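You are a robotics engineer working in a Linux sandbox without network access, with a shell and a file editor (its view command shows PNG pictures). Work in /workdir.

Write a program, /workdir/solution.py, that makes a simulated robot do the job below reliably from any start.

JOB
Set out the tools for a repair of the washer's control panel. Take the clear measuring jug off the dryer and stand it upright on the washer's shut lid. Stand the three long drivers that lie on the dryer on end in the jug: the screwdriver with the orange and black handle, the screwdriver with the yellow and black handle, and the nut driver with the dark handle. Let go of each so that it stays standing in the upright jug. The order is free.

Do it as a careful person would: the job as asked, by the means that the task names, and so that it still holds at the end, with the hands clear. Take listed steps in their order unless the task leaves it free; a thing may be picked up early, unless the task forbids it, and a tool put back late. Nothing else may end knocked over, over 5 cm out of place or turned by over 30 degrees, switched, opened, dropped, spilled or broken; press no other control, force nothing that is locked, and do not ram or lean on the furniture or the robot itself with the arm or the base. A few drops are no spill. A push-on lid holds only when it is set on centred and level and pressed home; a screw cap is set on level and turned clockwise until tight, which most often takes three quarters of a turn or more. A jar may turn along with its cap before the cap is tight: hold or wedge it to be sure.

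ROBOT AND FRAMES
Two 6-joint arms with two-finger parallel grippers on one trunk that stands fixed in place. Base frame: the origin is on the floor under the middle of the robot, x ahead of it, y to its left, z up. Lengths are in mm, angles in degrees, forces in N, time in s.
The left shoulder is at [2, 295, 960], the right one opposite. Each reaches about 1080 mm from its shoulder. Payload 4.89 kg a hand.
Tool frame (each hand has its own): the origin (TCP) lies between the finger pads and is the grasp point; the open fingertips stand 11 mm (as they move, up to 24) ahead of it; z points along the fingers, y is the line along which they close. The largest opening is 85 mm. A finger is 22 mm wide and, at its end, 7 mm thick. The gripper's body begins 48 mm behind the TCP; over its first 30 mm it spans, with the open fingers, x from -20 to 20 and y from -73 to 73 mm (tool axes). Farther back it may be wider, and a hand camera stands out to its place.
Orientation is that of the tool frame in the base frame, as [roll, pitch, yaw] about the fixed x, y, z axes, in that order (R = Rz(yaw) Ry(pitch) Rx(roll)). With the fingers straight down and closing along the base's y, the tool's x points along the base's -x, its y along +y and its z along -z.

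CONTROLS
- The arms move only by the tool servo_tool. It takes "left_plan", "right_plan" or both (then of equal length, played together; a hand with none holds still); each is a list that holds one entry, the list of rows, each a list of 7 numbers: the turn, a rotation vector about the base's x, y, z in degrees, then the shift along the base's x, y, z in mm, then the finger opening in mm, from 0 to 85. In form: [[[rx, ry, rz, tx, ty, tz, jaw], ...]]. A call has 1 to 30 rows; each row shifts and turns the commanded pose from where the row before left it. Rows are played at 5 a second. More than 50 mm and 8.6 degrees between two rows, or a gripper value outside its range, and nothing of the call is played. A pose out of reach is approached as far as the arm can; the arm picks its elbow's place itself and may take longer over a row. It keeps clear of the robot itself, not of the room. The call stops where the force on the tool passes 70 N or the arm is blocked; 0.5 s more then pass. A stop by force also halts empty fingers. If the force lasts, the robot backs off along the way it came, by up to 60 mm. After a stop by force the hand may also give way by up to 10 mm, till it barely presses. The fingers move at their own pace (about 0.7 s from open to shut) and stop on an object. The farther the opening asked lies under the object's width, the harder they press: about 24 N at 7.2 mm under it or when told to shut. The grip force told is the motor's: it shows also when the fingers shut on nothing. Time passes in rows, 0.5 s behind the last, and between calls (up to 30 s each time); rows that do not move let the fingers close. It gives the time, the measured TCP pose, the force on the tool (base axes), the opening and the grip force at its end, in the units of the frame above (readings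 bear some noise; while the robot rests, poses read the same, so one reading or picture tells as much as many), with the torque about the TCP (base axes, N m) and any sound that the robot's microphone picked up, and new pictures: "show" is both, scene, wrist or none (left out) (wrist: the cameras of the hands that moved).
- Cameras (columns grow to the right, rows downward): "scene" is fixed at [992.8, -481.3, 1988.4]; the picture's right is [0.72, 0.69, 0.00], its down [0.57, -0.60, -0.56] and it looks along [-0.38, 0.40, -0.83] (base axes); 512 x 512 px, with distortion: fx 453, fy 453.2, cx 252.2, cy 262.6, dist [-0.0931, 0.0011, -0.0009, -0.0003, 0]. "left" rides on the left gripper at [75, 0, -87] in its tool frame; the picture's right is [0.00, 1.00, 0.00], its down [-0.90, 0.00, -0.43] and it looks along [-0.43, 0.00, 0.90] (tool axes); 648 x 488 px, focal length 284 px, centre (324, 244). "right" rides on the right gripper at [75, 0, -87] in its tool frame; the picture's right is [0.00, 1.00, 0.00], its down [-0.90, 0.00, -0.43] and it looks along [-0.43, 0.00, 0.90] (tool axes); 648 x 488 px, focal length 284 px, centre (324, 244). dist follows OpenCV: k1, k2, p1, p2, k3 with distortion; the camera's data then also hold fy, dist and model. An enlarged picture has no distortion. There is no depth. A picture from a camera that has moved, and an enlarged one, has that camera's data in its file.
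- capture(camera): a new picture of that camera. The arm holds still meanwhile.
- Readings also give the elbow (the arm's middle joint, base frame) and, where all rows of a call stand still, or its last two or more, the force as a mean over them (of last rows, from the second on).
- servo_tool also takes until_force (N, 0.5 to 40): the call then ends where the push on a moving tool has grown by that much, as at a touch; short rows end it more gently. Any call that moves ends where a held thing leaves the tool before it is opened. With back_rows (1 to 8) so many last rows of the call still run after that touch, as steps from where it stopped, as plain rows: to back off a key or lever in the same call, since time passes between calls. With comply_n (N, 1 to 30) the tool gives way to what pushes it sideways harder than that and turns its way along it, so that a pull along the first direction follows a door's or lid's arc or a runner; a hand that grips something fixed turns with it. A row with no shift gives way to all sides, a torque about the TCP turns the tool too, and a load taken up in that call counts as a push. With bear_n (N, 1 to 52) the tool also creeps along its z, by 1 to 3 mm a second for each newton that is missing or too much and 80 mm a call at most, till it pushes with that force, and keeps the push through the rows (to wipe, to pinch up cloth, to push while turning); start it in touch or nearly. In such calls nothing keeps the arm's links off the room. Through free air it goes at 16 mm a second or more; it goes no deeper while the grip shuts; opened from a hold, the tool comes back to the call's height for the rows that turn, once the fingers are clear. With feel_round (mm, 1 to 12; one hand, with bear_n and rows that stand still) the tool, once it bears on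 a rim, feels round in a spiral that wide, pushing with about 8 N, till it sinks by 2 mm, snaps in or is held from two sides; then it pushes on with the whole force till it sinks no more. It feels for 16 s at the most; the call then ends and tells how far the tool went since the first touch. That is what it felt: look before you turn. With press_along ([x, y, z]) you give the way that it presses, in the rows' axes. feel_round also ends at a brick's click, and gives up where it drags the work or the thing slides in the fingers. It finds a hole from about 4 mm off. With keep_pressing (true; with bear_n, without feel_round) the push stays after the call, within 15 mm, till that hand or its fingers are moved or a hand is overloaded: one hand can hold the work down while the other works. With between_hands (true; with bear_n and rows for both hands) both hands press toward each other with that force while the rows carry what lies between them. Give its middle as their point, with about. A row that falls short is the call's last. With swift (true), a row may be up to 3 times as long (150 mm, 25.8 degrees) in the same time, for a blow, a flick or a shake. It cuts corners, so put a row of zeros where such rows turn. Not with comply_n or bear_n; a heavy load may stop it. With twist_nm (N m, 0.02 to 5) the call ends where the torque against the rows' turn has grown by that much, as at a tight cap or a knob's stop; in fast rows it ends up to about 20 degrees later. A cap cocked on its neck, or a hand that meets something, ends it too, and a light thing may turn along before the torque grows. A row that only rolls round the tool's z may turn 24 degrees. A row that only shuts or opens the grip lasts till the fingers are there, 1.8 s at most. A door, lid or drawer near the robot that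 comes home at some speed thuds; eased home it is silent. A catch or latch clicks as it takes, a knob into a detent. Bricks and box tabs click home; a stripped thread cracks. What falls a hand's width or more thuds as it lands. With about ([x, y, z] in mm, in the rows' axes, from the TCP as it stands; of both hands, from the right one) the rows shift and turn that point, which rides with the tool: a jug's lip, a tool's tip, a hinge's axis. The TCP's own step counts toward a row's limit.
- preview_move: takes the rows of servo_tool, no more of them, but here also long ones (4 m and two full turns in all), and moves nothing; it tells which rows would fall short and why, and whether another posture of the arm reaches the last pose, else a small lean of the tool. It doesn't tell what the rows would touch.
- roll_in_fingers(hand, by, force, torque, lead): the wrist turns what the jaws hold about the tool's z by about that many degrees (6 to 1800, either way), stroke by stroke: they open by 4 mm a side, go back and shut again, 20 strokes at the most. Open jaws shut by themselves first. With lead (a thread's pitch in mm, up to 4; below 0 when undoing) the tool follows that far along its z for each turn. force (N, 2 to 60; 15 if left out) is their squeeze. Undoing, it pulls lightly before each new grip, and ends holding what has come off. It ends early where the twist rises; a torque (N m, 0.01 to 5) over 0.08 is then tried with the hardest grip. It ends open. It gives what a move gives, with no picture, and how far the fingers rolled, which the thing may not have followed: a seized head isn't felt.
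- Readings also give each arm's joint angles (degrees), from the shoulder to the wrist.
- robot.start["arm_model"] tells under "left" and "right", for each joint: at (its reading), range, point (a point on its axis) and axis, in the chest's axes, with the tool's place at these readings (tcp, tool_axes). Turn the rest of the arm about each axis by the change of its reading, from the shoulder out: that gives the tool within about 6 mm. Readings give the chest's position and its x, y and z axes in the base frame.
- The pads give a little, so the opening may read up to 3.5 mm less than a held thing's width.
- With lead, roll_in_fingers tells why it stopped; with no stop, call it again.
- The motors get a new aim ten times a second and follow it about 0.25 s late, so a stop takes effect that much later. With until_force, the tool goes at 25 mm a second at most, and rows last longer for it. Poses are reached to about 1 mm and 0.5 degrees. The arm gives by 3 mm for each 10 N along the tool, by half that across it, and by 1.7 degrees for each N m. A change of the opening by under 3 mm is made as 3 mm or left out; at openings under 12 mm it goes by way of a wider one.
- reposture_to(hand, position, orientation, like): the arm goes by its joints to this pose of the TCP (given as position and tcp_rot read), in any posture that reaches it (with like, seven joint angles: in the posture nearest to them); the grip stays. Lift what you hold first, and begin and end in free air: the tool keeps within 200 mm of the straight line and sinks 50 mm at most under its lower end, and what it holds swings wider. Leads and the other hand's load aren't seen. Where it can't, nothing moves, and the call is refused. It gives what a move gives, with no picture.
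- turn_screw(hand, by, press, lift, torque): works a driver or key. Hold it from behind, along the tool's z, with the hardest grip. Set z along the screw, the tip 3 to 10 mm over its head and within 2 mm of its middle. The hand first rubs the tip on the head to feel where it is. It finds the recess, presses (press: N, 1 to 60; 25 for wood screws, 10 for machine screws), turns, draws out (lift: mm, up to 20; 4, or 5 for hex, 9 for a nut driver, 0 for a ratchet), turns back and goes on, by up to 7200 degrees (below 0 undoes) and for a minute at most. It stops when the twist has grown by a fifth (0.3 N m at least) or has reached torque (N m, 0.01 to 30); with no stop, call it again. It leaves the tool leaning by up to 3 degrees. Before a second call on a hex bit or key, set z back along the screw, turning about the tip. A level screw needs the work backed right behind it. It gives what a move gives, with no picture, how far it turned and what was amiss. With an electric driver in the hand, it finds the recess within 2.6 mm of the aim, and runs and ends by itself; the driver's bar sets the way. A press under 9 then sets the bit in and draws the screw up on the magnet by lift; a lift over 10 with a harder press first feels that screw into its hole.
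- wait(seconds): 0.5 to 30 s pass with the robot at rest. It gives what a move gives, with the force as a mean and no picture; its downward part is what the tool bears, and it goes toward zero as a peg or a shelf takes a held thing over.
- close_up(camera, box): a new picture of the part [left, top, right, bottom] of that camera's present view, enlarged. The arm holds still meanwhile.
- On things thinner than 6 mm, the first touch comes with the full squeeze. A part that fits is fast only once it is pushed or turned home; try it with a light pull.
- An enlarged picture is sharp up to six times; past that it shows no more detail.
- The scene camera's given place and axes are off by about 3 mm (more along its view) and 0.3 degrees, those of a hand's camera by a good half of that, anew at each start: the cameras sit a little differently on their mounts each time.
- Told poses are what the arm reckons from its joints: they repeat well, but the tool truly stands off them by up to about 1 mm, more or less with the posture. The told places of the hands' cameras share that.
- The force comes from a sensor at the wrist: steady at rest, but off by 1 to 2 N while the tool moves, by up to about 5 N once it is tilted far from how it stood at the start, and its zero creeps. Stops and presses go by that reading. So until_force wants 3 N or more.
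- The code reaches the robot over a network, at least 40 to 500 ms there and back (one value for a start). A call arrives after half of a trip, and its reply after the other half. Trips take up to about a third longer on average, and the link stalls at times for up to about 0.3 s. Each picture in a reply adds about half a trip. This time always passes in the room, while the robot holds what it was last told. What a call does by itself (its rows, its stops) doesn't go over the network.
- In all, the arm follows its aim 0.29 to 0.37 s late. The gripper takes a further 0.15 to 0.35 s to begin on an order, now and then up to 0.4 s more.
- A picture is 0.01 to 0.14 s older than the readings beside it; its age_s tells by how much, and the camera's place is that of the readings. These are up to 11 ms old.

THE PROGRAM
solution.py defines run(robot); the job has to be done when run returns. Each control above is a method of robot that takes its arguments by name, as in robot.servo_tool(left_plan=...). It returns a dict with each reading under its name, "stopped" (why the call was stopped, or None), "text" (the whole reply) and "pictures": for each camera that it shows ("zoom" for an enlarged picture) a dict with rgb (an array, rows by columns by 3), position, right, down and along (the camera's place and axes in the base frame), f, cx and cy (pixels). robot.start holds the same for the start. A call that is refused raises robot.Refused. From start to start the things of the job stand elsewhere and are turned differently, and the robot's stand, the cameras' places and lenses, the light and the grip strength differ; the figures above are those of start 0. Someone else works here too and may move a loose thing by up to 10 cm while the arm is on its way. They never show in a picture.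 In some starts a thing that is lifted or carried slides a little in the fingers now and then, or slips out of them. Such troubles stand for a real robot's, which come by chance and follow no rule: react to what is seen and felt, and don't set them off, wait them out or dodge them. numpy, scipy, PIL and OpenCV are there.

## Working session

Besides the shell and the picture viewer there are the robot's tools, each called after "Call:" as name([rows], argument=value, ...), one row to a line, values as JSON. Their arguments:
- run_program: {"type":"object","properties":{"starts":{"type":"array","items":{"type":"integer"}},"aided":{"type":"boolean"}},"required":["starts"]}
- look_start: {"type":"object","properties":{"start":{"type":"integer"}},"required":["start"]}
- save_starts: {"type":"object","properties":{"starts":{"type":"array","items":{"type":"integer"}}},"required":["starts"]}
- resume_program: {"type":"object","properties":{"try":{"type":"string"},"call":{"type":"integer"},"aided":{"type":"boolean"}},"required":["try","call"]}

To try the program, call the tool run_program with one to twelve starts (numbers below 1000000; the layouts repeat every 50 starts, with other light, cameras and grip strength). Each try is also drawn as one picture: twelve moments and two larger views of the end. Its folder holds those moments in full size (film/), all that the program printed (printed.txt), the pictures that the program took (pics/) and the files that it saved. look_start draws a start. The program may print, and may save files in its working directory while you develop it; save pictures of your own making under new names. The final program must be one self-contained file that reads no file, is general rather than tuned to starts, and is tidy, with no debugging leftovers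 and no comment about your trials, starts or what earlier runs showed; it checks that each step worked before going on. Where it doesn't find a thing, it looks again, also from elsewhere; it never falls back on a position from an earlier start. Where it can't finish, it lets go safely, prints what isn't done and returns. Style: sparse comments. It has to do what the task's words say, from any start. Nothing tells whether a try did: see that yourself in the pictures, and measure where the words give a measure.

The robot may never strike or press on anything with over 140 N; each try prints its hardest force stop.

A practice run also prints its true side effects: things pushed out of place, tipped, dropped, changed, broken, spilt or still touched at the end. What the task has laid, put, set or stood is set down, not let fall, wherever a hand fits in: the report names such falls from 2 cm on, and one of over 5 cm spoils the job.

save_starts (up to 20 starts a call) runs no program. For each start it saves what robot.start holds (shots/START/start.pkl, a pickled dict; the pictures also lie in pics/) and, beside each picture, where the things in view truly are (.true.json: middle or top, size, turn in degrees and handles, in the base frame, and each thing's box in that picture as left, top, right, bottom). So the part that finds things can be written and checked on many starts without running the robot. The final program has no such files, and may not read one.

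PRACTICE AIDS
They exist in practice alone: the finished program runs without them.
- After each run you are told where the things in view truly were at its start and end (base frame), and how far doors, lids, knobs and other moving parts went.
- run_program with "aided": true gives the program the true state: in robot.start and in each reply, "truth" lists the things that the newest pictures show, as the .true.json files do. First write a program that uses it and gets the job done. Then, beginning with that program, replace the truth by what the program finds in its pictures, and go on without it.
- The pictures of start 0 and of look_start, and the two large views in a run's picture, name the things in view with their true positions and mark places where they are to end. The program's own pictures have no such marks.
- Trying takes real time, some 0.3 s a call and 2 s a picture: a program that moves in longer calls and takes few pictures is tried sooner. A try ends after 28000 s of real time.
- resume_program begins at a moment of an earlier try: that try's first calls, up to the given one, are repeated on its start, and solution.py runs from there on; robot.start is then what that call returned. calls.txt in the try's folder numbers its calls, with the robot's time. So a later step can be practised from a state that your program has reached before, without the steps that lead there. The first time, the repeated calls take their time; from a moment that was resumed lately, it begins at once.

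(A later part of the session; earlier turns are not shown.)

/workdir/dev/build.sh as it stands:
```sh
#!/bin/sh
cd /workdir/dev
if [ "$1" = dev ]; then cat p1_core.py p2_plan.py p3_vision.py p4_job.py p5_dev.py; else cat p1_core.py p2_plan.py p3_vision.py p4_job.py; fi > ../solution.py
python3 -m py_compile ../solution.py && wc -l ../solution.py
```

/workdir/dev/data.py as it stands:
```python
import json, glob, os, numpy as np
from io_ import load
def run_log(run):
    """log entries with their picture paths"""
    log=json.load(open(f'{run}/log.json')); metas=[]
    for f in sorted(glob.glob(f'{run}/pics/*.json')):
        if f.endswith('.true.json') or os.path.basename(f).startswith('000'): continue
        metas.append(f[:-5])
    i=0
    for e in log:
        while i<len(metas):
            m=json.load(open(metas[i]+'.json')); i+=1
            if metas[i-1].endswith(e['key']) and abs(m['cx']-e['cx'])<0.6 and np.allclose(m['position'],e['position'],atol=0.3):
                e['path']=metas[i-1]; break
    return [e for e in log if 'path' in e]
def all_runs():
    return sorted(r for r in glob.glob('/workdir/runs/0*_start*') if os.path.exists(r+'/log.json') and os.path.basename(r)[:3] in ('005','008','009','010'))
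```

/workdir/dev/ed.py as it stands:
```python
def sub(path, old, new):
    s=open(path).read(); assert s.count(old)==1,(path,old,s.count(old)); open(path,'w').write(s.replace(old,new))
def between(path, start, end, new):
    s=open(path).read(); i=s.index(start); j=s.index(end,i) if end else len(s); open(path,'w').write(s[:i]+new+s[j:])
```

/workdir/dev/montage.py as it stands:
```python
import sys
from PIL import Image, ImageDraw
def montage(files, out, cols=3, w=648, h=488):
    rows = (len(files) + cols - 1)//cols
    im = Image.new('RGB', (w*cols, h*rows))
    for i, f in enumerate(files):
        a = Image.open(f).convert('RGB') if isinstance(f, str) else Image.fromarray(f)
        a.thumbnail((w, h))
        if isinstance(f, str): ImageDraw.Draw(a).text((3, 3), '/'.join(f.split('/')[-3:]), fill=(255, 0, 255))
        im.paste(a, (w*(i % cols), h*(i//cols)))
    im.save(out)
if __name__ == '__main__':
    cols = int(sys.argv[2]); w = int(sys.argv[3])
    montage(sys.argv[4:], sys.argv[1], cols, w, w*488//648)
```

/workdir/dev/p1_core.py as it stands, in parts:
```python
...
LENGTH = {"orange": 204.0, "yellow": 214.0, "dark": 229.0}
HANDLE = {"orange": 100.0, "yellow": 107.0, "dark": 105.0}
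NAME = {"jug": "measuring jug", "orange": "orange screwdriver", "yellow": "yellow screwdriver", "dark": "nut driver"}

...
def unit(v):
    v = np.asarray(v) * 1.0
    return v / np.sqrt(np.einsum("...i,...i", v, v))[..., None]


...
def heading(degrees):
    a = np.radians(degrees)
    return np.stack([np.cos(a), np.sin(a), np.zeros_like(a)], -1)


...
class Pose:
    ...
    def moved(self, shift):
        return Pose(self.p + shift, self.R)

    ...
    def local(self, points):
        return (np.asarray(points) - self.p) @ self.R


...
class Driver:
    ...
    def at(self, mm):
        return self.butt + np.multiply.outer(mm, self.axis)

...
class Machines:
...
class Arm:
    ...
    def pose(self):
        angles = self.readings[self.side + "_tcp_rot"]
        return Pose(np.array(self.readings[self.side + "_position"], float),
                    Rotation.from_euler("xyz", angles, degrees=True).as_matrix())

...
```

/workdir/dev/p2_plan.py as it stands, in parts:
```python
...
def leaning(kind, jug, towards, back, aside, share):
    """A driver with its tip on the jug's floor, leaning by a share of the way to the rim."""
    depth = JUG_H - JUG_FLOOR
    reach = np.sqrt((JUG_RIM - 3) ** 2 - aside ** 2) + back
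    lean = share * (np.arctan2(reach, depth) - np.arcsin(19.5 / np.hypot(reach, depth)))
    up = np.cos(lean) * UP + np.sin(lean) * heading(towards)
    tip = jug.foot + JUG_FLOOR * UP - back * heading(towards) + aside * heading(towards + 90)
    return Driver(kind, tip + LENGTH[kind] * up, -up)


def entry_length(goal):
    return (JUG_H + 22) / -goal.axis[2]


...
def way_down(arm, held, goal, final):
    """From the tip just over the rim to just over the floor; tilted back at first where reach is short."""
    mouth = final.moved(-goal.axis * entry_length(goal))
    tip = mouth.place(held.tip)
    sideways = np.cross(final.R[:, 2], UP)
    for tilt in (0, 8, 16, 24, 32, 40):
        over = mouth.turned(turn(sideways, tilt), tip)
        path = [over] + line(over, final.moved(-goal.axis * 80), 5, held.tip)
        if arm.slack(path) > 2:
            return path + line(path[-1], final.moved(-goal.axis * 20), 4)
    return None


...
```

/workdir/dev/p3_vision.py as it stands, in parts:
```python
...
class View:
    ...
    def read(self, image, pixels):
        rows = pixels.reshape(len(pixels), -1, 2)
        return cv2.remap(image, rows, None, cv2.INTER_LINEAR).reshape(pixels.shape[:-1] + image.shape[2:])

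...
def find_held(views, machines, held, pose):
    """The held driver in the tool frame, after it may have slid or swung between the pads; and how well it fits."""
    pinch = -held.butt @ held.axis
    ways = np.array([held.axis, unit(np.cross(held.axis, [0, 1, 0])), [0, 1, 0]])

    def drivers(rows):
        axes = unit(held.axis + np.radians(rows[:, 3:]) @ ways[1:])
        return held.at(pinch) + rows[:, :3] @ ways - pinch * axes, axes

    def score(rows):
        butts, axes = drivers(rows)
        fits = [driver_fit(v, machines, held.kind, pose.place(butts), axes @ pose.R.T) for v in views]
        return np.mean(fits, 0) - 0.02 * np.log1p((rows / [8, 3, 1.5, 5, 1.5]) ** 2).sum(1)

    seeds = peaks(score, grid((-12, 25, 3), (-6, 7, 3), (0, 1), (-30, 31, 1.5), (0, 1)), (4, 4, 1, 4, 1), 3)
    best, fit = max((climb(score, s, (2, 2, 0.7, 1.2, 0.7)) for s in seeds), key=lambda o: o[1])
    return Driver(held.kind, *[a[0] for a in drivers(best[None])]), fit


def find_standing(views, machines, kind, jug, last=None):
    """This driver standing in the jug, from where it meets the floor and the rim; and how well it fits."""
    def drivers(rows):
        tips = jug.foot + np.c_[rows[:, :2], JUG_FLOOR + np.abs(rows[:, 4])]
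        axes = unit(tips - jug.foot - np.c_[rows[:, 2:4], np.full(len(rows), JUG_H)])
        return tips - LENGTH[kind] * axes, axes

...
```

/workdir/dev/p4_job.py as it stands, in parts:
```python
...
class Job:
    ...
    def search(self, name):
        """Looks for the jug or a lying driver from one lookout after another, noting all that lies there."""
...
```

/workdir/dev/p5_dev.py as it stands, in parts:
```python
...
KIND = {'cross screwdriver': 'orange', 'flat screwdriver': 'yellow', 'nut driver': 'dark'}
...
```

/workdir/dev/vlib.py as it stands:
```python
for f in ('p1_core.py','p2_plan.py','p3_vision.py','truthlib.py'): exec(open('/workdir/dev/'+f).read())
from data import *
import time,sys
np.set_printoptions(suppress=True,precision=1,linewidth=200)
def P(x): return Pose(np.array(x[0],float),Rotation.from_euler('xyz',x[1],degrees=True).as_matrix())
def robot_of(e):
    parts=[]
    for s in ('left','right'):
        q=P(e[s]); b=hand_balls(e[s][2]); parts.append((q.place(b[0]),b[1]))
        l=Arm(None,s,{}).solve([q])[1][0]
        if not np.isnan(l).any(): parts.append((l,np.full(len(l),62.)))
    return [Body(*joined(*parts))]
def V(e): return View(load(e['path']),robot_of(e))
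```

Call:
run_program(starts=[68,71,72,77,69,76], aided=true)

```text
start 68: the program ran to its end; ended at 301 s after 126 calls; force stops 0; side effects: none; picture: runs/011_start68/film.png
truly, at the start (base frame, mm): measuring jug middle [937.0, -271.0, 1044.0], turned -117.0 degrees; washer lid middle [733.0, 399.0, 985.0], turned to -0.0 degrees (shut 0.0, open 104.0); cross screwdriver middle [757.0, -174.0, 987.0], turned -93.0 degrees; flat screwdriver middle [660.0, -95.0, 987.0], turned -90.0 degrees; nut driver middle [548.0, -113.0, 987.0], turned 74.0 degrees
truly, at the end (base frame, mm): measuring jug middle [639.0, 213.0, 1064.0], turned -130.0 degrees; washer lid middle [733.0, 399.0, 985.0], turned to -0.0 degrees (shut 0.0, open 104.0); cross screwdriver middle [636.0, 243.0, 1094.0], turned -78.0 degrees; flat screwdriver middle [674.0, 227.0, 1099.0], turned 161.0 degrees; nut driver middle [650.0, 198.0, 1099.0], turned 51.0 degrees
truly, parts that move: washer lid turns from 0 (shut) to 104 (open) degrees: -0 at the start, -0 to -0 on the way, -0 at the end; dryer timer dial turns from 0 (shut) to 180 (open) degrees: -0 at the start, -0 to -0 on the way, -0 at the end; dryer wrinkle care dial turns from 0 (shut) to 60 (open) degrees: 0 at the start, 0 to 0 on the way, 0 at the end; dryer heat dial turns from 0 (shut) to 120 (open) degrees: 0 at the start, 0 to 0 on the way, 0 at the end; dryer start button slides from 0 (shut) to 5 (open) mm: -0 at the start, -0 to -0 on the way, -0 at the end; washer start button slides from 0 (shut) to 5 (open) mm: -0 at the start, -0 to -0 on the way, -0 at the end; washer cycle dial turns from 0 (shut) to 250 (open) degrees: 0 at the start, 0 to 0 on the way, 0 at the end; dryer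 drum turns from 0 (shut) to 360 (open) degrees: 0 at the start, 0 to 0 on the way, 0 at the end
The jug stands on the washer's lid with the three drivers standing in it.

start 71: the program ran to its end; ended at 230 s after 103 calls; force stops 0; side effects: none; picture: runs/011_start71/film.png
truly, at the start (base frame, mm): measuring jug middle [836.0, -395.0, 1044.0], turned -13.0 degrees; washer lid middle [683.0, 299.0, 985.0], turned to -0.0 degrees (shut 0.0, open 104.0); cross screwdriver middle [862.0, -191.0, 987.0], turned 33.0 degrees; flat screwdriver middle [571.0, -324.0, 987.0], turned 117.0 degrees; nut driver middle [555.0, -570.0, 987.0], turned -7.0 degrees
truly, at the end (base frame, mm): measuring jug middle [662.0, 235.0, 1064.0], turned 13.0 degrees; washer lid middle [683.0, 299.0, 985.0], turned to -0.0 degrees (shut 0.0, open 104.0); cross screwdriver middle [640.0, 253.0, 1094.0], turned -86.0 degrees; flat screwdriver middle [670.0, 222.0, 1097.0], turned 143.0 degrees; nut driver middle [650.0, 198.0, 1103.0], turned 47.0 degrees
truly, parts that move: washer lid turns from 0 (shut) to 104 (open) degrees: -0 at the start, -0 to -0 on the way, -0 at the end; dryer timer dial turns from 0 (shut) to 180 (open) degrees: -0 at the start, -0 to -0 on the way, -0 at the end; dryer wrinkle care dial turns from 0 (shut) to 60 (open) degrees: 0 at the start, 0 to 0 on the way, 0 at the end; dryer start button slides from 0 (shut) to 5 (open) mm: -0 at the start, -0 to -0 on the way, -0 at the end; dryer heat dial turns from 0 (shut) to 120 (open) degrees: 0 at the start, 0 to 0 on the way, 0 at the end; washer start button slides from 0 (shut) to 5 (open) mm: -0 at the start, -0 to -0 on the way, -0 at the end; washer cycle dial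 turns from 0 (shut) to 250 (open) degrees: 0 at the start, 0 to 0 on the way, 0 at the end; washer temperature dial turns from 0 (shut) to 120 (open) degrees: 0 at the start, 0 to 0 on the way, 0 at the end
The jug stands on the washer's lid with the three drivers standing in it.

start 72: the program ran to its end; ended at 240 s after 107 calls; force stops 0; side effects: none; picture: runs/011_start72/film.png
truly, at the start (base frame, mm): measuring jug middle [869.0, -122.0, 1044.0], turned 69.0 degrees; washer lid middle [683.0, 349.0, 985.0], turned to -0.0 degrees (shut 0.0, open 104.0); cross screwdriver middle [864.0, -307.0, 987.0], turned 16.0 degrees; flat screwdriver middle [668.0, -431.0, 987.0], turned -2.0 degrees; nut driver middle [538.0, -192.0, 987.0], turned 28.0 degrees
truly, at the end (base frame, mm): measuring jug middle [652.0, 257.0, 1064.0], turned 65.0 degrees; washer lid middle [683.0, 349.0, 985.0], turned to -0.0 degrees (shut 0.0, open 104.0); cross screwdriver middle [634.0, 263.0, 1094.0], turned -83.0 degrees; flat screwdriver middle [671.0, 245.0, 1099.0], turned 161.0 degrees; nut driver middle [641.0, 219.0, 1095.0], turned 56.0 degrees
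truly, parts that move: washer lid turns from 0 (shut) to 104 (open) degrees: -0 at the start, -0 to -0 on the way, -0 at the end; dryer heat dial turns from 0 (shut) to 120 (open) degrees: 0 at the start, 0 to 0 on the way, 0 at the end; dryer wrinkle care dial turns from 0 (shut) to 60 (open) degrees: 0 at the start, 0 to 0 on the way, 0 at the end; washer start button slides from 0 (shut) to 5 (open) mm: -0 at the start, -0 to -0 on the way, -0 at the end; dryer timer dial turns from 0 (shut) to 180 (open) degrees: -0 at the start, -0 to -0 on the way, -0 at the end; washer cycle dial turns from 0 (shut) to 250 (open) degrees: 0 at the start, 0 to 0 on the way, 0 at the end; washer temperature dial turns from 0 (shut) to 120 (open) degrees: 0 at the start, 0 to 0 on the way, 0 at the end; dryer start button slides from 0 (shut) to 5 (open) mm: -0 at the start, -0 to -0 on the way, -0 at the end
The jug stands on the washer's lid with the three drivers standing in it.

start 77: the program ran to its end; ended at 222 s after 114 calls; force stops 0; side effects: none; picture: runs/011_start77/film.png
truly, at the start (base frame, mm): measuring jug middle [870.0, -258.0, 1044.0], turned 136.0 degrees; washer lid middle [733.0, 349.0, 985.0], turned to -0.0 degrees (shut 0.0, open 104.0); cross screwdriver middle [696.0, -180.0, 987.0], turned -90.0 degrees; flat screwdriver middle [598.0, -271.0, 987.0], turned 84.0 degrees; nut driver middle [536.0, -310.0, 987.0], turned -90.0 degrees
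truly, at the end (base frame, mm): measuring jug middle [658.0, 206.0, 1064.0], turned -165.0 degrees; washer lid middle [733.0, 349.0, 985.0], turned to -0.0 degrees (shut 0.0, open 104.0); cross screwdriver middle [664.0, 229.0, 1093.0], turned -79.0 degrees; flat screwdriver middle [701.0, 210.0, 1099.0], turned 160.0 degrees; nut driver middle [643.0, 200.0, 1102.0], turned -41.0 degrees
truly, parts that move: washer lid turns from 0 (shut) to 104 (open) degrees: -0 at the start, -0 to -0 on the way, -0 at the end; dryer wrinkle care dial turns from 0 (shut) to 60 (open) degrees: 0 at the start, 0 to 0 on the way, 0 at the end; dryer timer dial turns from 0 (shut) to 180 (open) degrees: -0 at the start, -0 to -0 on the way, -0 at the end; dryer heat dial turns from 0 (shut) to 120 (open) degrees: 0 at the start, 0 to 0 on the way, 0 at the end; dryer start button slides from 0 (shut) to 5 (open) mm: -0 at the start, -0 to -0 on the way, -0 at the end; washer start button slides from 0 (shut) to 5 (open) mm: -0 at the start, -0 to -0 on the way, -0 at the end; washer cycle dial turns from 0 (shut) to 250 (open) degrees: 0 at the start, 0 to 0 on the way, 0 at the end; washer temperature dial turns from 0 (shut) to 120 (open) degrees: 0 at the start, 0 to 0 on the way, 0 at the end
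The jug stands on the washer's lid with the three drivers standing in it.

start 69: the program ran to its end; ended at 276 s after 131 calls; force stops 0; side effects: none; picture: runs/011_start69/film.png
truly, at the start (base frame, mm): measuring jug middle [876.0, -174.0, 1044.0], turned -57.0 degrees; washer lid middle [683.0, 549.0, 985.0], turned to -0.0 degrees (shut 0.0, open 104.0); cross screwdriver middle [690.0, -65.0, 987.0], turned -90.0 degrees; flat screwdriver middle [513.0, 47.0, 987.0], turned -101.0 degrees; nut driver middle [538.0, -313.0, 987.0], turned 152.0 degrees
truly, at the end (base frame, mm): measuring jug middle [616.0, 386.0, 1064.0], turned 50.0 degrees; washer lid middle [683.0, 549.0, 985.0], turned to -0.0 degrees (shut 0.0, open 104.0); cross screwdriver middle [627.0, 358.0, 1093.0], turned 140.0 degrees; flat screwdriver middle [582.0, 375.0, 1099.0], turned -7.0 degrees; nut driver middle [597.0, 348.0, 1098.0], turned 23.0 degrees
truly, parts that move: washer lid turns from 0 (shut) to 104 (open) degrees: -0 at the start, -0 to -0 on the way, -0 at the end; dryer timer dial turns from 0 (shut) to 180 (open) degrees: -0 at the start, -0 to -0 on the way, -0 at the end; dryer wrinkle care dial turns from 0 (shut) to 60 (open) degrees: 0 at the start, 0 to 0 on the way, 0 at the end; dryer heat dial turns from 0 (shut) to 120 (open) degrees: 0 at the start, 0 to 0 on the way, 0 at the end; dryer start button slides from 0 (shut) to 5 (open) mm: -0 at the start, -0 to -0 on the way, -0 at the end; washer start button slides from 0 (shut) to 5 (open) mm: -0 at the start, -0 to -0 on the way, -0 at the end; washer cycle dial turns from 0 (shut) to 250 (open) degrees: 0 at the start, 0 to 0 on the way, 0 at the end; dryer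 drum turns from 0 (shut) to 360 (open) degrees: 0 at the start, 0 to 0 on the way, 0 at the end
yellow screwdriver: it is not where it was
The jug stands on the washer's lid with the three drivers standing in it.

start 76: the program ran to its end; ended at 456 s after 187 calls; force stops 0; side effects: none; picture: runs/011_start76/film.png
truly, at the start (base frame, mm): measuring jug middle [939.0, -207.0, 1044.0], turned 82.0 degrees; washer lid middle [733.0, 299.0, 985.0], turned to -0.0 degrees (shut 0.0, open 104.0); cross screwdriver middle [646.0, -190.0, 987.0], turned -178.0 degrees; flat screwdriver middle [796.0, -580.0, 987.0], turned 2.0 degrees; nut driver middle [599.0, -477.0, 987.0], turned 106.0 degrees
truly, at the end (base frame, mm): measuring jug middle [690.0, 214.0, 1064.0], turned 70.0 degrees; washer lid middle [733.0, 299.0, 985.0], turned to -0.0 degrees (shut 0.0, open 104.0); cross screwdriver middle [678.0, 226.0, 1093.0], turned -65.0 degrees; flat screwdriver middle [717.0, 206.0, 1098.0], turned 137.0 degrees; nut driver middle [679.0, 171.0, 1103.0], turned 54.0 degrees
truly, parts that move: washer lid turns from 0 (shut) to 104 (open) degrees: -0 at the start, -0 to -0 on the way, -0 at the end; dryer wrinkle care dial turns from 0 (shut) to 60 (open) degrees: 0 at the start, 0 to 0 on the way, 0 at the end; dryer heat dial turns from 0 (shut) to 120 (open) degrees: 0 at the start, 0 to 0 on the way, 0 at the end; dryer timer dial turns from 0 (shut) to 180 (open) degrees: -0 at the start, -0 to -0 on the way, -0 at the end; washer start button slides from 0 (shut) to 5 (open) mm: -0 at the start, -0 to -0 on the way, -0 at the end; dryer start button slides from 0 (shut) to 5 (open) mm: -0 at the start, -0 to -0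 on the way, -0 at the end; washer cycle dial turns from 0 (shut) to 250 (open) degrees: -0 at the start, -0 to -0 on the way, -0 at the end; washer temperature dial turns from 0 (shut) to 120 (open) degrees: 0 at the start, 0 to 0 on the way, 0 at the end
orange screwdriver: it slipped out of the fingers
orange screwdriver: it slipped out of the fingers
yellow screwdriver: it slipped out of the fingers
yellow screwdriver: it slipped out of the fingers
yellow screwdriver: it slipped out of the fingers
nut driver: it slipped out of the fingers
nut driver: it slipped out of the fingers
The jug stands on the washer's lid with the three drivers standing in it.
```

```bash
cd /workdir/dev && python3 summ.py ../runs/011_* && grep -n "left the tool\|pick\[\|grip 0\|stand\[\|insert\[\|shift\[\|see_drivers" ../runs/011_start76/notes.txt | cut -c1-210
```

```text
011_start68 jugfit 0.48 set-1 set0 h4(0.74) [o17/107 short -1] o18/109(.81) set1 h1(0.65) [y18/-27 short 5] o19/108(.79) y18/-27(.75) h8(0.64) [d18/-117 short 5] o19/107(.77) y18/-30(.52) d26/-126(.64) CHECK o18/112(.56) y19/-27(.59) d28/-126(.70)
011_start69 jugfit 0.54 set0 set1 h5(0.63) [o16/-50 short 1] o17/-50(.84) set1 h5(0.70) [y17/160 short 3] o17/-50(.85) y19/163(.71) h7(0.47) [d20/-155 short 4] o17/-51(.79) y19/166(.61) d29/-156(.60) CHECK o17/-51(.70) y19/167(.58) d30/-152(.61)
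011_start71 jugfit 0.37 set-0 h4(0.76) [o16/109 short 2] o18/107(.82) h3(0.70) [y18/-28 short 4] o18/102(.79) y19/-30(.71) h5(0.61) [d18/-117 short 5] o18/101(.79) y21/-46(.40) d20/-131(.67) CHECK o19/98(.67) y21/-46(.60) d22/-134(.72)
011_start72 jugfit 0.51 set-0 h5(0.80) h5(0.79) [o16/108 short 1] o19/108(.83) h7(0.70) [y18/-27 short 4] o19/103(.78) y17/-29(.73) h9(0.58) [d18/-117 short 0] o19/104(.79) y18/-28(.53) d33/-119(.58) CHECK o18/104(.65) y18/-29(.68) d31/-124(.76)
011_start76 jugfit 0.46 set3 SLIP SLIP h1(0.76) [o16/105 short 1] o18/105(.86) SLIP SLIP SLIP h3(0.66) [y18/-31 short 5] o18/104(.80) y17/-35(.79) SLIP SLIP h5(0.65) [d18/-120 short 4] o19/105(.81) y16/-27(.47) d25/-131(.68) CHECK o19/104(.61) y18/-32(.66) d25/-129(.70)
011_start77 jugfit 0.50 set0 h5(0.70) [o16/106 short -3] o21/106(.69) h6(0.60) [y18/-29 short 1] o22/106(.74) y17/-40(.69) h16(0.55) GUARD 6} left [  19.8   35.2 -123.6] h17(0.58) RETRACE h19(0.52) [d21/151 short 5] o21/109(.41) y18/-28(.68) d25/149(.67) CHECK o20/106(.60) y19/-29(.62) d25/145(.61)
8:    see_drivers 2 {dark: <dark mid [ 615. -540.  987.] tip [ 567. -368.  979.] yaw 106>, orange: <orange mid [ 697. -187.  987.] tip [ 543. -195.  978.] yaw -177>, yellow: <yellow mid [ 737. -582.  987.] tip 
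11:    see_drivers 3 {orange: <orange mid [ 699. -192.  987.] tip [ 545. -195.  978.] yaw -179>}
15:  18 pick[right, <jug [ 942. -229.  972.] 81>, <pose [ 887. -217. 1101.]>, 26.00]
21:    grip 0 -> 5.5
29:50 stand[orange]
32:    see_drivers 8 {dark: <dark mid [ 615. -540.  987.] tip [ 566. -368.  979.] yaw 106>, orange: <orange mid [ 696. -187.  987.] tip [ 542. -194.  978.] yaw -177>, yellow: <yellow mid [ 738. -582.  987.] tip
36:  59 shift[<orange mid [ 696. -187.  987.] tip [ 542. -194.  978.] yaw -177>]
38:    59 pick[right, <orange mid [ 696. -187.  987.] tip [ 542. -194.  978.] yaw -177>, <pose [ 684. -187.  998.]>, 48.00]
40:      see_drivers 10 {orange: <orange mid [ 697. -187.  987.] tip [ 544. -194.  978.] yaw -177>}
43:      see_drivers 11 {orange: <orange mid [ 702. -186.  987.] tip [ 548. -193.  978.] yaw -178>}
44:      grip 0 -> 33.3
45:      play right 5 {} left [0.5 0.  0.3] w 0.0 F [-0.3, -0.6, 0.1] stopped in row 5 (right hand): the held thing left the tool; []
48:82 stand[orange]
51:    see_drivers 12 {dark: <dark mid [ 615. -538.  987.] tip [ 566. -366.  979.] yaw 106>, orange: <orange mid [ 699. -190.  987.] tip [ 546. -202.  978.] yaw -175>, yellow: <yellow mid [ 738. -581.  987.] ti
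55:  85 shift[<orange mid [ 699. -190.  987.] tip [ 546. -202.  978.] yaw -175>]
57:    85 pick[right, <orange mid [ 699. -190.  987.] tip [ 546. -202.  978.] yaw -175>, <pose [ 687. -191.  998.]>, 48.00]
59:      see_drivers 14 {orange: <orange mid [ 700. -190.  987.] tip [ 547. -204.  978.] yaw -175>}
62:      see_drivers 15 {orange: <orange mid [ 704. -189.  987.] tip [ 551. -204.  978.] yaw -175>}
63:      grip 0 -> 33.3
64:    play right 13 {} left [ -3.9 -25.8   0.1] w 0.0 F [0.3, 0.1, 1.0] stopped in row 8 (right hand): the held thing left the tool; []
67:112 stand[orange]
70:    see_drivers 16 {dark: <dark mid [ 615. -539.  987.] tip [ 566. -367.  979.] yaw 106>, orange: <orange mid [ 677. -265.  987.] tip [ 545. -186.  978.] yaw 149>, yellow: <yellow mid [ 739. -581.  987.] tip
75:  115 pick[right, <orange mid [ 677. -265.  987.] tip [ 545. -186.  978.] yaw 149>, <pose [ 699. -279. 1001.]>, 48.00]
77:    see_drivers 18 {orange: <orange mid [ 679. -266.  987.] tip [ 547. -186.  978.] yaw 149>}
80:    see_drivers 19 {orange: <orange mid [ 680. -266.  987.] tip [ 548. -188.  978.] yaw 149>}
81:    grip 0 -> 33.3
82:  134 insert[<orange mid [16.  0. 25.] tip [146.   0. 107.] yaw 0>]
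98:166 stand[yellow]
101:    see_drivers 25 {dark: <dark mid [ 615. -540.  987.] tip [ 567. -368.  979.] yaw 106>, yellow: <yellow mid [ 738. -581.  987.] tip [ 902. -578.  977.] yaw 1>}
106:  173 pick[right, <yellow mid [ 738. -581.  987.] tip [ 902. -578.  977.] yaw 1>, <pose [ 709. -582. 1000.]>, 48.00]
108:    see_drivers 27 {yellow: <yellow mid [ 740. -582.  987.] tip [ 903. -576.  977.] yaw 2>}
111:    see_drivers 28 {yellow: <yellow mid [ 738. -582.  987.] tip [ 902. -580.  977.] yaw 1>}
112:    grip 0 -> 33.7
113:  194 insert[<yellow mid [13. -0. 29.] tip [126.  -0. 148.] yaw -0>]
115:    play right 21 {} left [  1.8 159.8   0. ] w 0.0 F [-0.3, -2.7, -1.5] stopped in row 15 (right hand): the held thing left the tool []
118:204 stand[yellow]
121:    see_drivers 29 {dark: <dark mid [ 615. -539.  987.] tip [ 566. -367.  979.] yaw 106>, yellow: <yellow mid [ 728. -223.  987.] tip [ 852. -115.  977.] yaw 41>}
126:  209 pick[right, <yellow mid [ 728. -223.  987.] tip [ 852. -115.  977.] yaw 41>, <pose [ 706. -242. 1000.]>, 48.00]
128:    see_drivers 31 {yellow: <yellow mid [ 730. -224.  987.] tip [ 853. -117.  977.] yaw 41>}
131:    see_drivers 32 {yellow: <yellow mid [ 729. -226.  987.] tip [ 853. -118.  977.] yaw 41>}
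132:    grip 0 -> 33.7
133:  229 insert[<yellow mid [13.  0. 29.] tip [126.   0. 148.] yaw 0>]
135:    play right 12 {} left [  0.2 139.1  -0.5] w 0.0 F [1.3, -2.2, -1.1] stopped in row 7 (right hand): the held thing left the tool; []
138:237 stand[yellow]
141:    see_drivers 33 {dark: <dark mid [ 613. -533.  987.] tip [ 563. -361.  979.] yaw 106>, yellow: <yellow mid [ 761. -194.  987.] tip [833. -47. 977.] yaw 64>}
146:  242 pick[right, <yellow mid [ 761. -194.  987.] tip [833. -47. 977.] yaw 64>, <pose [ 748. -220. 1000.]>, 48.00]
148:    see_drivers 35 {yellow: <yellow mid [ 765. -194.  987.] tip [837. -47. 977.] yaw 64>}
151:    see_drivers 36 {yellow: <yellow mid [ 764. -197.  987.] tip [836. -50. 977.] yaw 64>}
152:    grip 0 -> 33.7
153:    play right 5 {} left [0.  0.  1.3] w 0.0 F [0.7, -1.8, -1.4] stopped in row 5 (right hand): the held thing left the tool; []
156:267 stand[yellow]
159:    see_drivers 37 {dark: <dark mid [ 615. -540.  987.] tip [ 566. -368.  979.] yaw 106>, yellow: <yellow mid [ 761. -194.  987.] tip [833. -47. 977.] yaw 64>}
164:  272 pick[right, <yellow mid [ 761. -194.  987.] tip [833. -47. 977.] yaw 64>, <pose [ 748. -220. 1000.]>, 48.00]
166:    see_drivers 39 {yellow: <yellow mid [ 763. -194.  987.] tip [836. -47. 977.] yaw 64>}
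169:    see_drivers 40 {yellow: <yellow mid [ 764. -196.  987.] tip [836. -50. 977.] yaw 64>}
170:    grip 0 -> 33.7
171:  292 insert[<yellow mid [13. -0. 29.] tip [126.  -0. 148.] yaw 0>]
188:323 stand[dark]
191:    see_drivers 46 {dark: <dark mid [ 613. -530.  987.] tip [ 564. -358.  979.] yaw 106>}
196:  330 pick[right, <dark mid [ 613. -530.  987.] tip [ 564. -358.  979.] yaw 106>, <pose [ 621. -559.  999.]>, 48.00]
198:    see_drivers 48 {dark: <dark mid [ 616. -537.  987.] tip [ 568. -365.  979.] yaw 106>}
201:    see_drivers 49 {dark: <dark mid [ 617. -538.  987.] tip [ 568. -366.  979.] yaw 106>}
202:    grip 0 -> 33.7
203:    play right 5 {} left [0.3 0.  0.5] w 0.0 F [-0.8, -1.7, -0.9] stopped in row 5 (right hand): the held thing left the tool; []
206:354 stand[dark]
209:    see_drivers 50 {dark: <dark mid [ 617. -542.  987.] tip [ 563. -372.  979.] yaw 108>}
214:  358 pick[right, <dark mid [ 617. -542.  987.] tip [ 563. -372.  979.] yaw 108>, <pose [ 626. -570.  999.]>, 48.00]
216:    see_drivers 52 {dark: <dark mid [ 620. -539.  987.] tip [ 562. -370.  979.] yaw 109>}
219:    see_drivers 53 {dark: <dark mid [ 619. -540.  987.] tip [ 564. -370.  979.] yaw 108>}
220:    grip 0 -> 32.9
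221:  376 insert[<dark mid [13.  0. 29.] tip [139.   0. 157.] yaw 0>]
223:    play right 20 {} left [  2.6 185.8   0.2] w 0.0 F [-0.1, -2.3, 0.0] stopped in row 13 (right hand): the held thing left the tool []
226:386 stand[dark]
229:    see_drivers 54 {dark: <dark mid [ 682. -263.  987.] tip [ 599. -105.  979.] yaw 118>}
234:  390 pick[right, <dark mid [ 682. -263.  987.] tip [ 599. -105.  979.] yaw 118>, <pose [ 696. -290.  999.]>, 48.00]
236:    see_drivers 56 {dark: <dark mid [ 684. -261.  987.] tip [ 603. -101.  979.] yaw 117>}
239:    see_drivers 57 {dark: <dark mid [ 684. -259.  987.] tip [ 601. -101.  979.] yaw 118>}
240:    grip 0 -> 33.7
241:  408 insert[<dark mid [13. -0. 29.] tip [139.  -0. 157.] yaw -0>]
```

```bash
cd /workdir/runs && cut -c1-250 011_start77/notes.txt | sed -n '/insert\[<dark/,/check/p'; cd ../dev; python3 - <<'E'
from data import run_log
from montage import montage
L=run_log('/workdir/runs/011_start77')
idx=[i for i,e in enumerate(L) if e['tag']=='insert'][-8:]
print(idx)
montage([L[i]['path']+'.png' for i in idx[1:5]+idx[6:8]],'/tmp/m.png',3)
E
```

```text
  167 insert[<dark mid [13.  0. 29.] tip [139.   0. 157.] yaw -0>]
      plan_carry -> [<dark mid [ 669.  168. 1166.] tip [696. 217. 996.] yaw 61>, <pose [ 657.  152. 1191.]>, [31 ..<pose [ 663.    9. 1048.]>], [22 ..<pose [ 630.  104. 1358.]>]] (0.2s)
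    view30 left insert jug:[656, 213, 1064]/-167/0 orange:[660, 258, 1145]/-81/76 yellow:[718, 210, 1156]/160/81 dark:[649, 29, 1034]/125/11
      find_jug -> [<jug [673. 216. 992.] -167>, 0.78, 0.49] (0.1s)
    view31 right insert jug:[656, 213, 1064]/-167/0 orange:[660, 258, 1145]/-81/76 yellow:[718, 210, 1156]/160/81 dark:[642, 118, 1339]/61/106
    view32 left insert jug:[656, 213, 1064]/-167/0 orange:[660, 258, 1145]/-81/76 yellow:[718, 210, 1156]/160/81 dark:[642, 118, 1339]/61/106
      find_held -> [<dark mid [12.  2. 31.] tip [129.   8. 166.] yaw 3>, 0.55] (0.3s)
      find_jug -> [<jug [671. 214. 992.] -168>, 0.90, 0.82] (0.1s)
    play right 37 {'until_force': 6} left [  19.8   35.2 -123.6] w 31.9 F [-1.9, -1.3, 0.9] stopped in row 9 (right hand): the force on the tool changed []
    view33 right insert jug:[656, 212, 1064]/-167/0 orange:[660, 256, 1145]/-81/76 yellow:[718, 207, 1156]/159/82 dark:[646, 124, 1313]/55/104
    view34 left insert jug:[656, 212, 1064]/-167/0 orange:[660, 256, 1145]/-81/76 yellow:[718, 207, 1156]/159/82 dark:[646, 124, 1313]/55/104
      find_held -> [<dark mid [12.  1. 33.] tip [129.   9. 168.] yaw 4>, 0.58] (0.3s)
    184 retrace[56]
      plan_carry -> [<dark mid [ 627.  213. 1164.] tip [682. 182. 996.] yaw -29>, <pose [ 609.  209. 1194.]>, [<pose [ 631.  102. 1359.]>], [10 ..<pose [ 555.  240. 1361.]>]] (0.2s)
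    view35 left insert jug:[656, 212, 1064]/-167/0 orange:[660, 256, 1145]/-81/76 yellow:[718, 207, 1156]/159/82 dark:[642, 116, 1338]/57/104
      find_jug -> [<jug [671. 213. 992.] -168>, 0.91, 0.80] (0.1s)
    view36 right insert jug:[656, 212, 1064]/-167/0 orange:[660, 256, 1145]/-81/76 yellow:[718, 207, 1156]/159/82 dark:[570, 243, 1338]/-38/95
    view37 left insert jug:[656, 212, 1064]/-167/0 orange:[660, 256, 1145]/-81/76 yellow:[718, 207, 1156]/159/82 dark:[570, 243, 1338]/-38/95
      find_held -> [<dark mid [ 6.  1. 26.] tip [122.   8. 162.] yaw 3>, 0.52] (0.3s)
      find_jug -> [<jug [671. 213. 992.] -167>, 0.90, 0.87] (0.1s)
    play right 37 {'until_force': 6} left [-0.7 -1.8  0.3] w 31.9 F [-1.8, -0.7, -0.1] None []
    play right 31 {'until_force': 3.5} left [  6.9  -4.6 -23.6] w 31.9 F [-2.6, 0.6, 1.3] stopped in row 15 (right hand): the force on the tool change []
    205 let_go[]
      grip 48.0 -> 48.5
  view38 right stand jug:[658, 206, 1064]/-165/0 orange:[661, 251, 1145]/-79/76 yellow:[720, 203, 1156]/160/82 dark:[621, 219, 1164]/-41/92
  view39 left stand jug:[658, 206, 1064]/-165/0 orange:[661, 251, 1145]/-79/76 yellow:[720, 203, 1156]/160/82 dark:[621, 219, 1164]/-41/92
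    find_jug -> [<jug [675. 208. 992.] -166>, 0.80, 0.55] (0.1s)
    find_standing -> [<orange mid [ 660.  251. 1142.] tip [678. 200. 998.] yaw -71>, 0.41] (0.7s)
    find_standing -> [<yellow mid [ 719.  205. 1152.] tip [673. 229. 996.] yaw 152>, 0.68] (0.6s)
    find_standing -> [<dark mid [ 621.  218. 1158.] tip [686. 179. 996.] yaw -31>, 0.67] (0.6s)
210 check[]
[30, 31, 32, 33, 34, 35, 36, 37]
```

View /tmp/m.png

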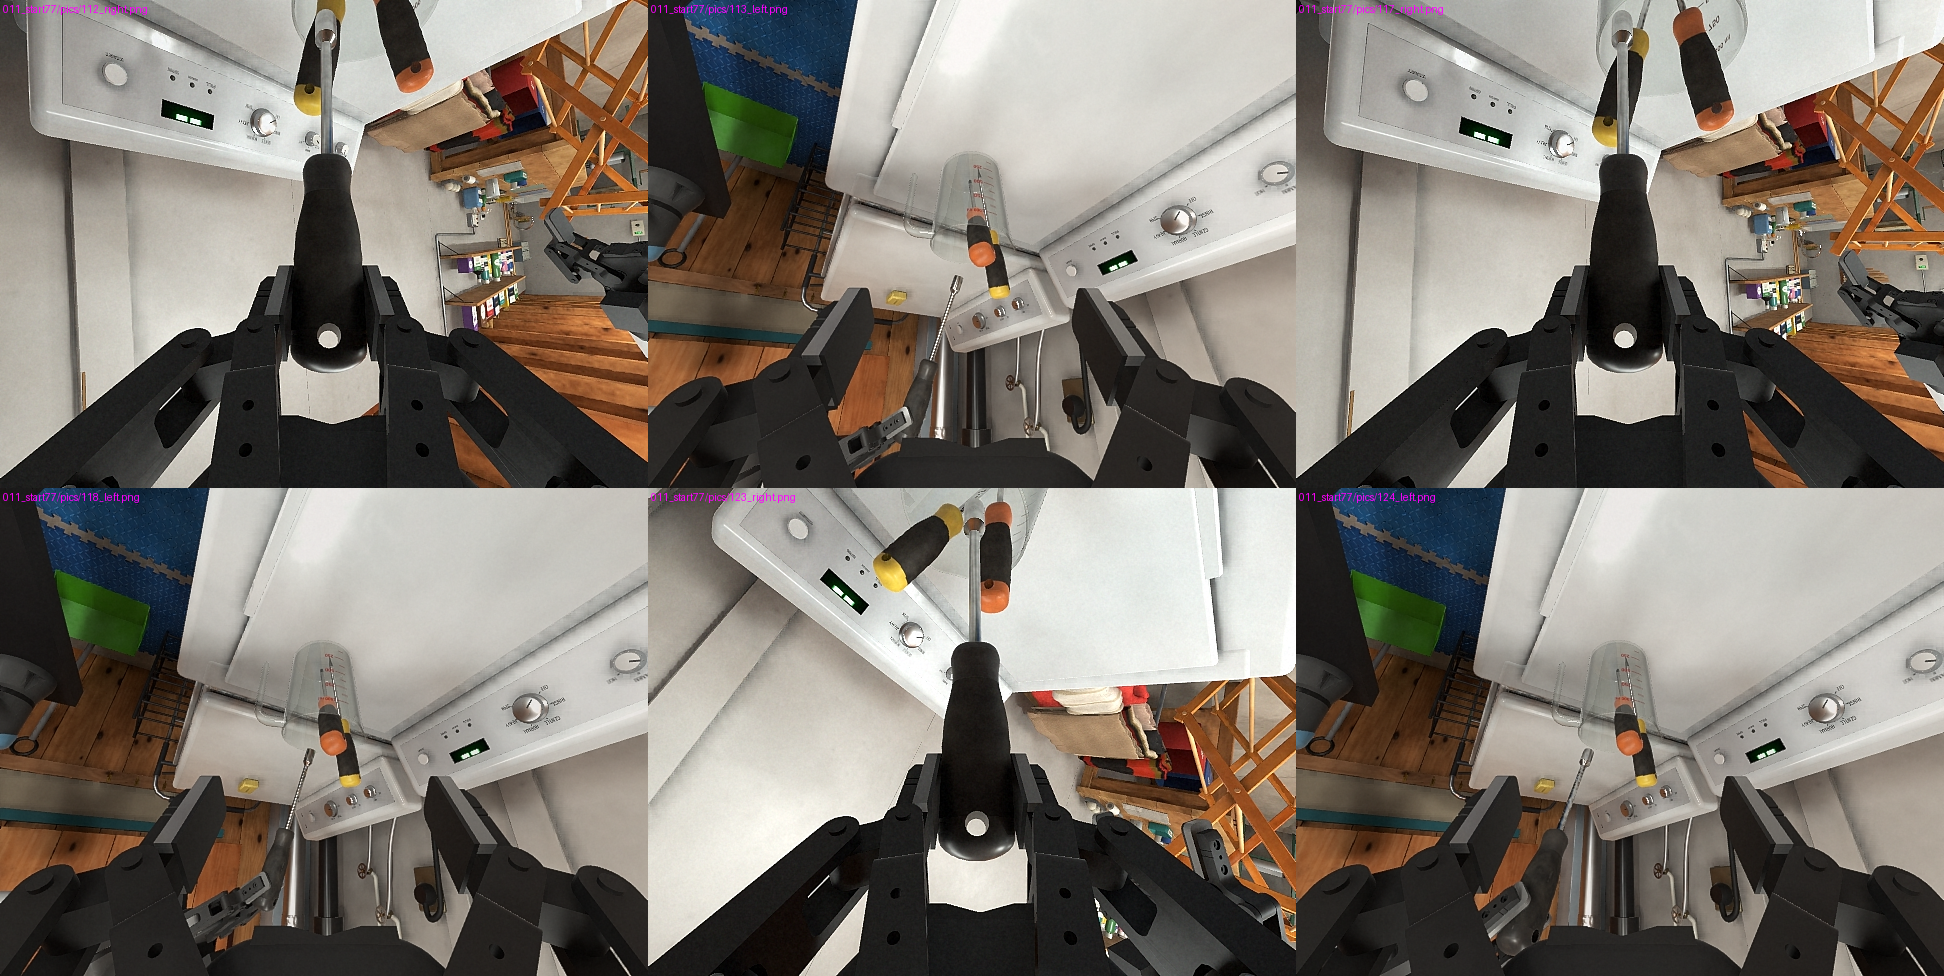

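```bash
cd /workdir/dev && python3 - <<'E'
from ed import *
sub('p3_vision.py','''    return Driver(held.kind, *[a[0] for a in drivers(best[None])]), fit


def find_standing''','''    midway = best * [1, 1, 0, 1, 0]  # the pads centre it; what shows to the side is the cameras' error
    return Driver(held.kind, *[a[0] for a in drivers(midway[None])]), fit


def find_standing''')
sub('p2_plan.py','''    lean = share * (np.arctan2(reach, depth) - np.arcsin(19.5 / np.hypot(reach, depth)))
''','''    lean = share * (np.arctan2(reach, depth) - np.arcsin((RADIUS_AT_RIM[kind] + 3.5) / np.hypot(reach, depth)))
''')
sub('p1_core.py','''NAME = {''','''RADIUS_AT_RIM = {"orange": 15.5, "yellow": 15.0, "dark": 12.5}
NAME = {''')
sub('p2_plan.py','''    """From the tip just over the rim to just over the floor; tilted back at first where reach is short."""
    mouth = final.moved(-goal.axis * entry_length(goal))
''','''    """From the tip over the mouth, well inside the rim, to just over the floor; tilted back at first where reach is short."""
    mouth = final.moved(-goal.axis * entry_length(goal) + 16 * heading(goal.yaw))
''')
E
./build.sh dev && (python3 t2.py | tail -30 | cut -c1-200 | grep -v "^$" | awk '{print}' | grep -c "|") ; python3 t2.py | tail -30 | grep -i "none\|fail" ; python3 t2.py | tail -12 | cut -c1-200
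```

```text
1542 ../solution.py
30
18 0.2s n28 hi0 pitch 25 off -83 spin -11| shift31 lw14 up26 a60 s4 l17 c10/99 | shift36 lw11 up25 a-120 s14 l17 c20/10 | lw14 up26 a105 s24 l22 c28/15 | 2.3s
19 0.2s n30 hi0 pitch 33 off -88 spin 100| shift27 lw14 up22 a-105 s4 l17 c10/99 | shift25 lw10 up27 a90 s18 l19 c18/12 | lw21 up30 a135 s24 l22 c19/4 | 1.6s
20 0.2s n35 hi6 pitch 16 off -84 spin -19| lw50 up26 a60 s4 l17 c10/99 | lw25 up20 a-75 s18 l19 c15/9 | lw27 up22 a-165 s18 l20 c35/11 | 0.8s
21 0.2s n33 hi0 pitch 16 off -86 spin 24| lw13 up31 a60 s4 l17 c10/99 | lw14 up21 a-75 s18 l19 c15/9 | lw22 up27 a-165 s18 l20 c35/11 | 0.8s
22 0.2s n24 hi0 pitch 16 off 86 spin 17| lw16 up32 a60 s4 l17 c10/99 | lw19 up26 a-75 s18 l19 c15/9 | lw16 up27 a-165 s18 l20 c35/11 | 1.2s
23 0.2s n28 hi0 pitch 16 off 84 spin 20| lw35 up26 a60 s4 l17 c8/99 | shift16 lw12 up21 a-75 s18 l19 c15/9 | lw31 up22 a-165 s18 l20 c35/11 | 1.0s
24 0.2s n36 hi0 pitch 16 off 86 spin 2| shift22 lw13 up33 a60 s4 l17 c10/99 | shift9 lw17 up21 a-75 s18 l19 c15/9 | lw36 up22 a-165 s18 l20 c35/11 | 1.3s
25 0.2s n20 hi0 pitch 16 off -86 spin 77| lw51 up25 a60 s4 l17 c10/99 | shift26 lw10 up24 a-75 s18 l19 c15/9 | lw12 up24 a-165 s18 l20 c35/11 | 1.1s
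26 0.2s n26 hi0 pitch 25 off 87 spin -23| shift13 lw10 up26 a60 s4 l17 c10/99 | lw21 up25 a-75 s18 l19 c15/9 | lw20 up23 a-165 s18 l20 c35/11 | 1.2s
27 0.2s n25 hi0 pitch 16 off 84 spin 63| lw35 up24 a60 s4 l17 c9/99 | lw14 up20 a-75 s18 l19 c15/9 | lw31 up22 a-165 s18 l20 c35/11 | 0.8s
28 0.2s n27 hi0 pitch 16 off 86 spin -7| lw37 up25 a60 s4 l17 c10/99 | lw16 up21 a-75 s18 l19 c15/9 | lw24 up27 a-165 s18 l20 c35/11 | 1.1s
29 0.2s n28 hi0 pitch 16 off -84 spin -40| shift17 lw17 up25 a60 s4 l17 c10/99 | lw33 up20 a-75 s18 l19 c15/9 | lw32 up24 a-165 s18 l20 c35/11 | 1.3s
```

```bash
cd /workdir/dev && cat > t25.py <<'E'
from vlib import *
import re
# held estimate against the truth, at the pictures taken over the jug's mouth
runs=sorted(r for r in glob.glob('/workdir/runs/0*_start*') if os.path.exists(r+'/log.json') and int(os.path.basename(r)[:3])>=int(sys.argv[1]))
S={}
for run in runs:
    cur=None; which={}
    for l in open(run+'/notes.txt').read().split('\n'):
        m=re.search(r'insert\[<(\w+) mid \[([^\]]*)\] tip \[([^\]]*)\]',l)
        if m:
            mid,tip=[np.array([float(x) for x in m.group(j).split()]) for j in (2,3)]; a=unit(tip-mid); cur=Driver(m.group(1),mid-50*a,a)
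        m=re.search(r'view(\d+) right insert',l)
        if m: which[int(m.group(1))]=cur
    L=run_log(run)
    for i,h in which.items():
        e=L[i]; pose=P(e['right']); M=Machines(np.array(e['lid'])); raw=[t for t in e['truth'] if KIND.get(t['name'])==h.kind]
        if not raw: continue
        F,f=find_held([V(e),V(L[i+1])],M,h,pose)
        c=pose.local(np.array(raw[0]['centre'],float)); hd=pose.local(np.array(raw[0]['handles'][0],float))
        side=np.cross(F.axis,[0,1,0]); d=c-F.at(LENGTH[h.kind]/2); d2=hd-F.at(50)
        S.setdefault(h.kind,[]).append((d@F.axis,d@side,d[1],d2@F.axis,d2@side,d2[1]))
for k,v in S.items():
    a=np.array(v); print(k,len(a),'mean',a.mean(0),'sd',a.std(0),'max',abs(a-a.mean(0)).max(0))
E
python3 t25.py 9
```

```text
orange 22 mean [ 0.2 -2.8 -0.3 -4.2  0.4 -0.1] sd [1.2 2.  0.9 1.3 1.  0.6] max [2.8 7.2 2.3 2.7 2.7 1.7]
yellow 21 mean [ 1.9 -2.7 -1.  -1.3 -0.1 -0.2] sd [1.6 2.9 1.8 1.5 1.2 0.7] max [2.9 8.7 5.4 2.7 3.5 1.4]
dark 23 mean [ 0.2 -2.9 -0.2 -3.4 -0.2  0. ] sd [1.5 2.4 1.1 1.6 1.3 0.5] max [3.6 7.1 3.5 4.1 3.1 1.1]
```

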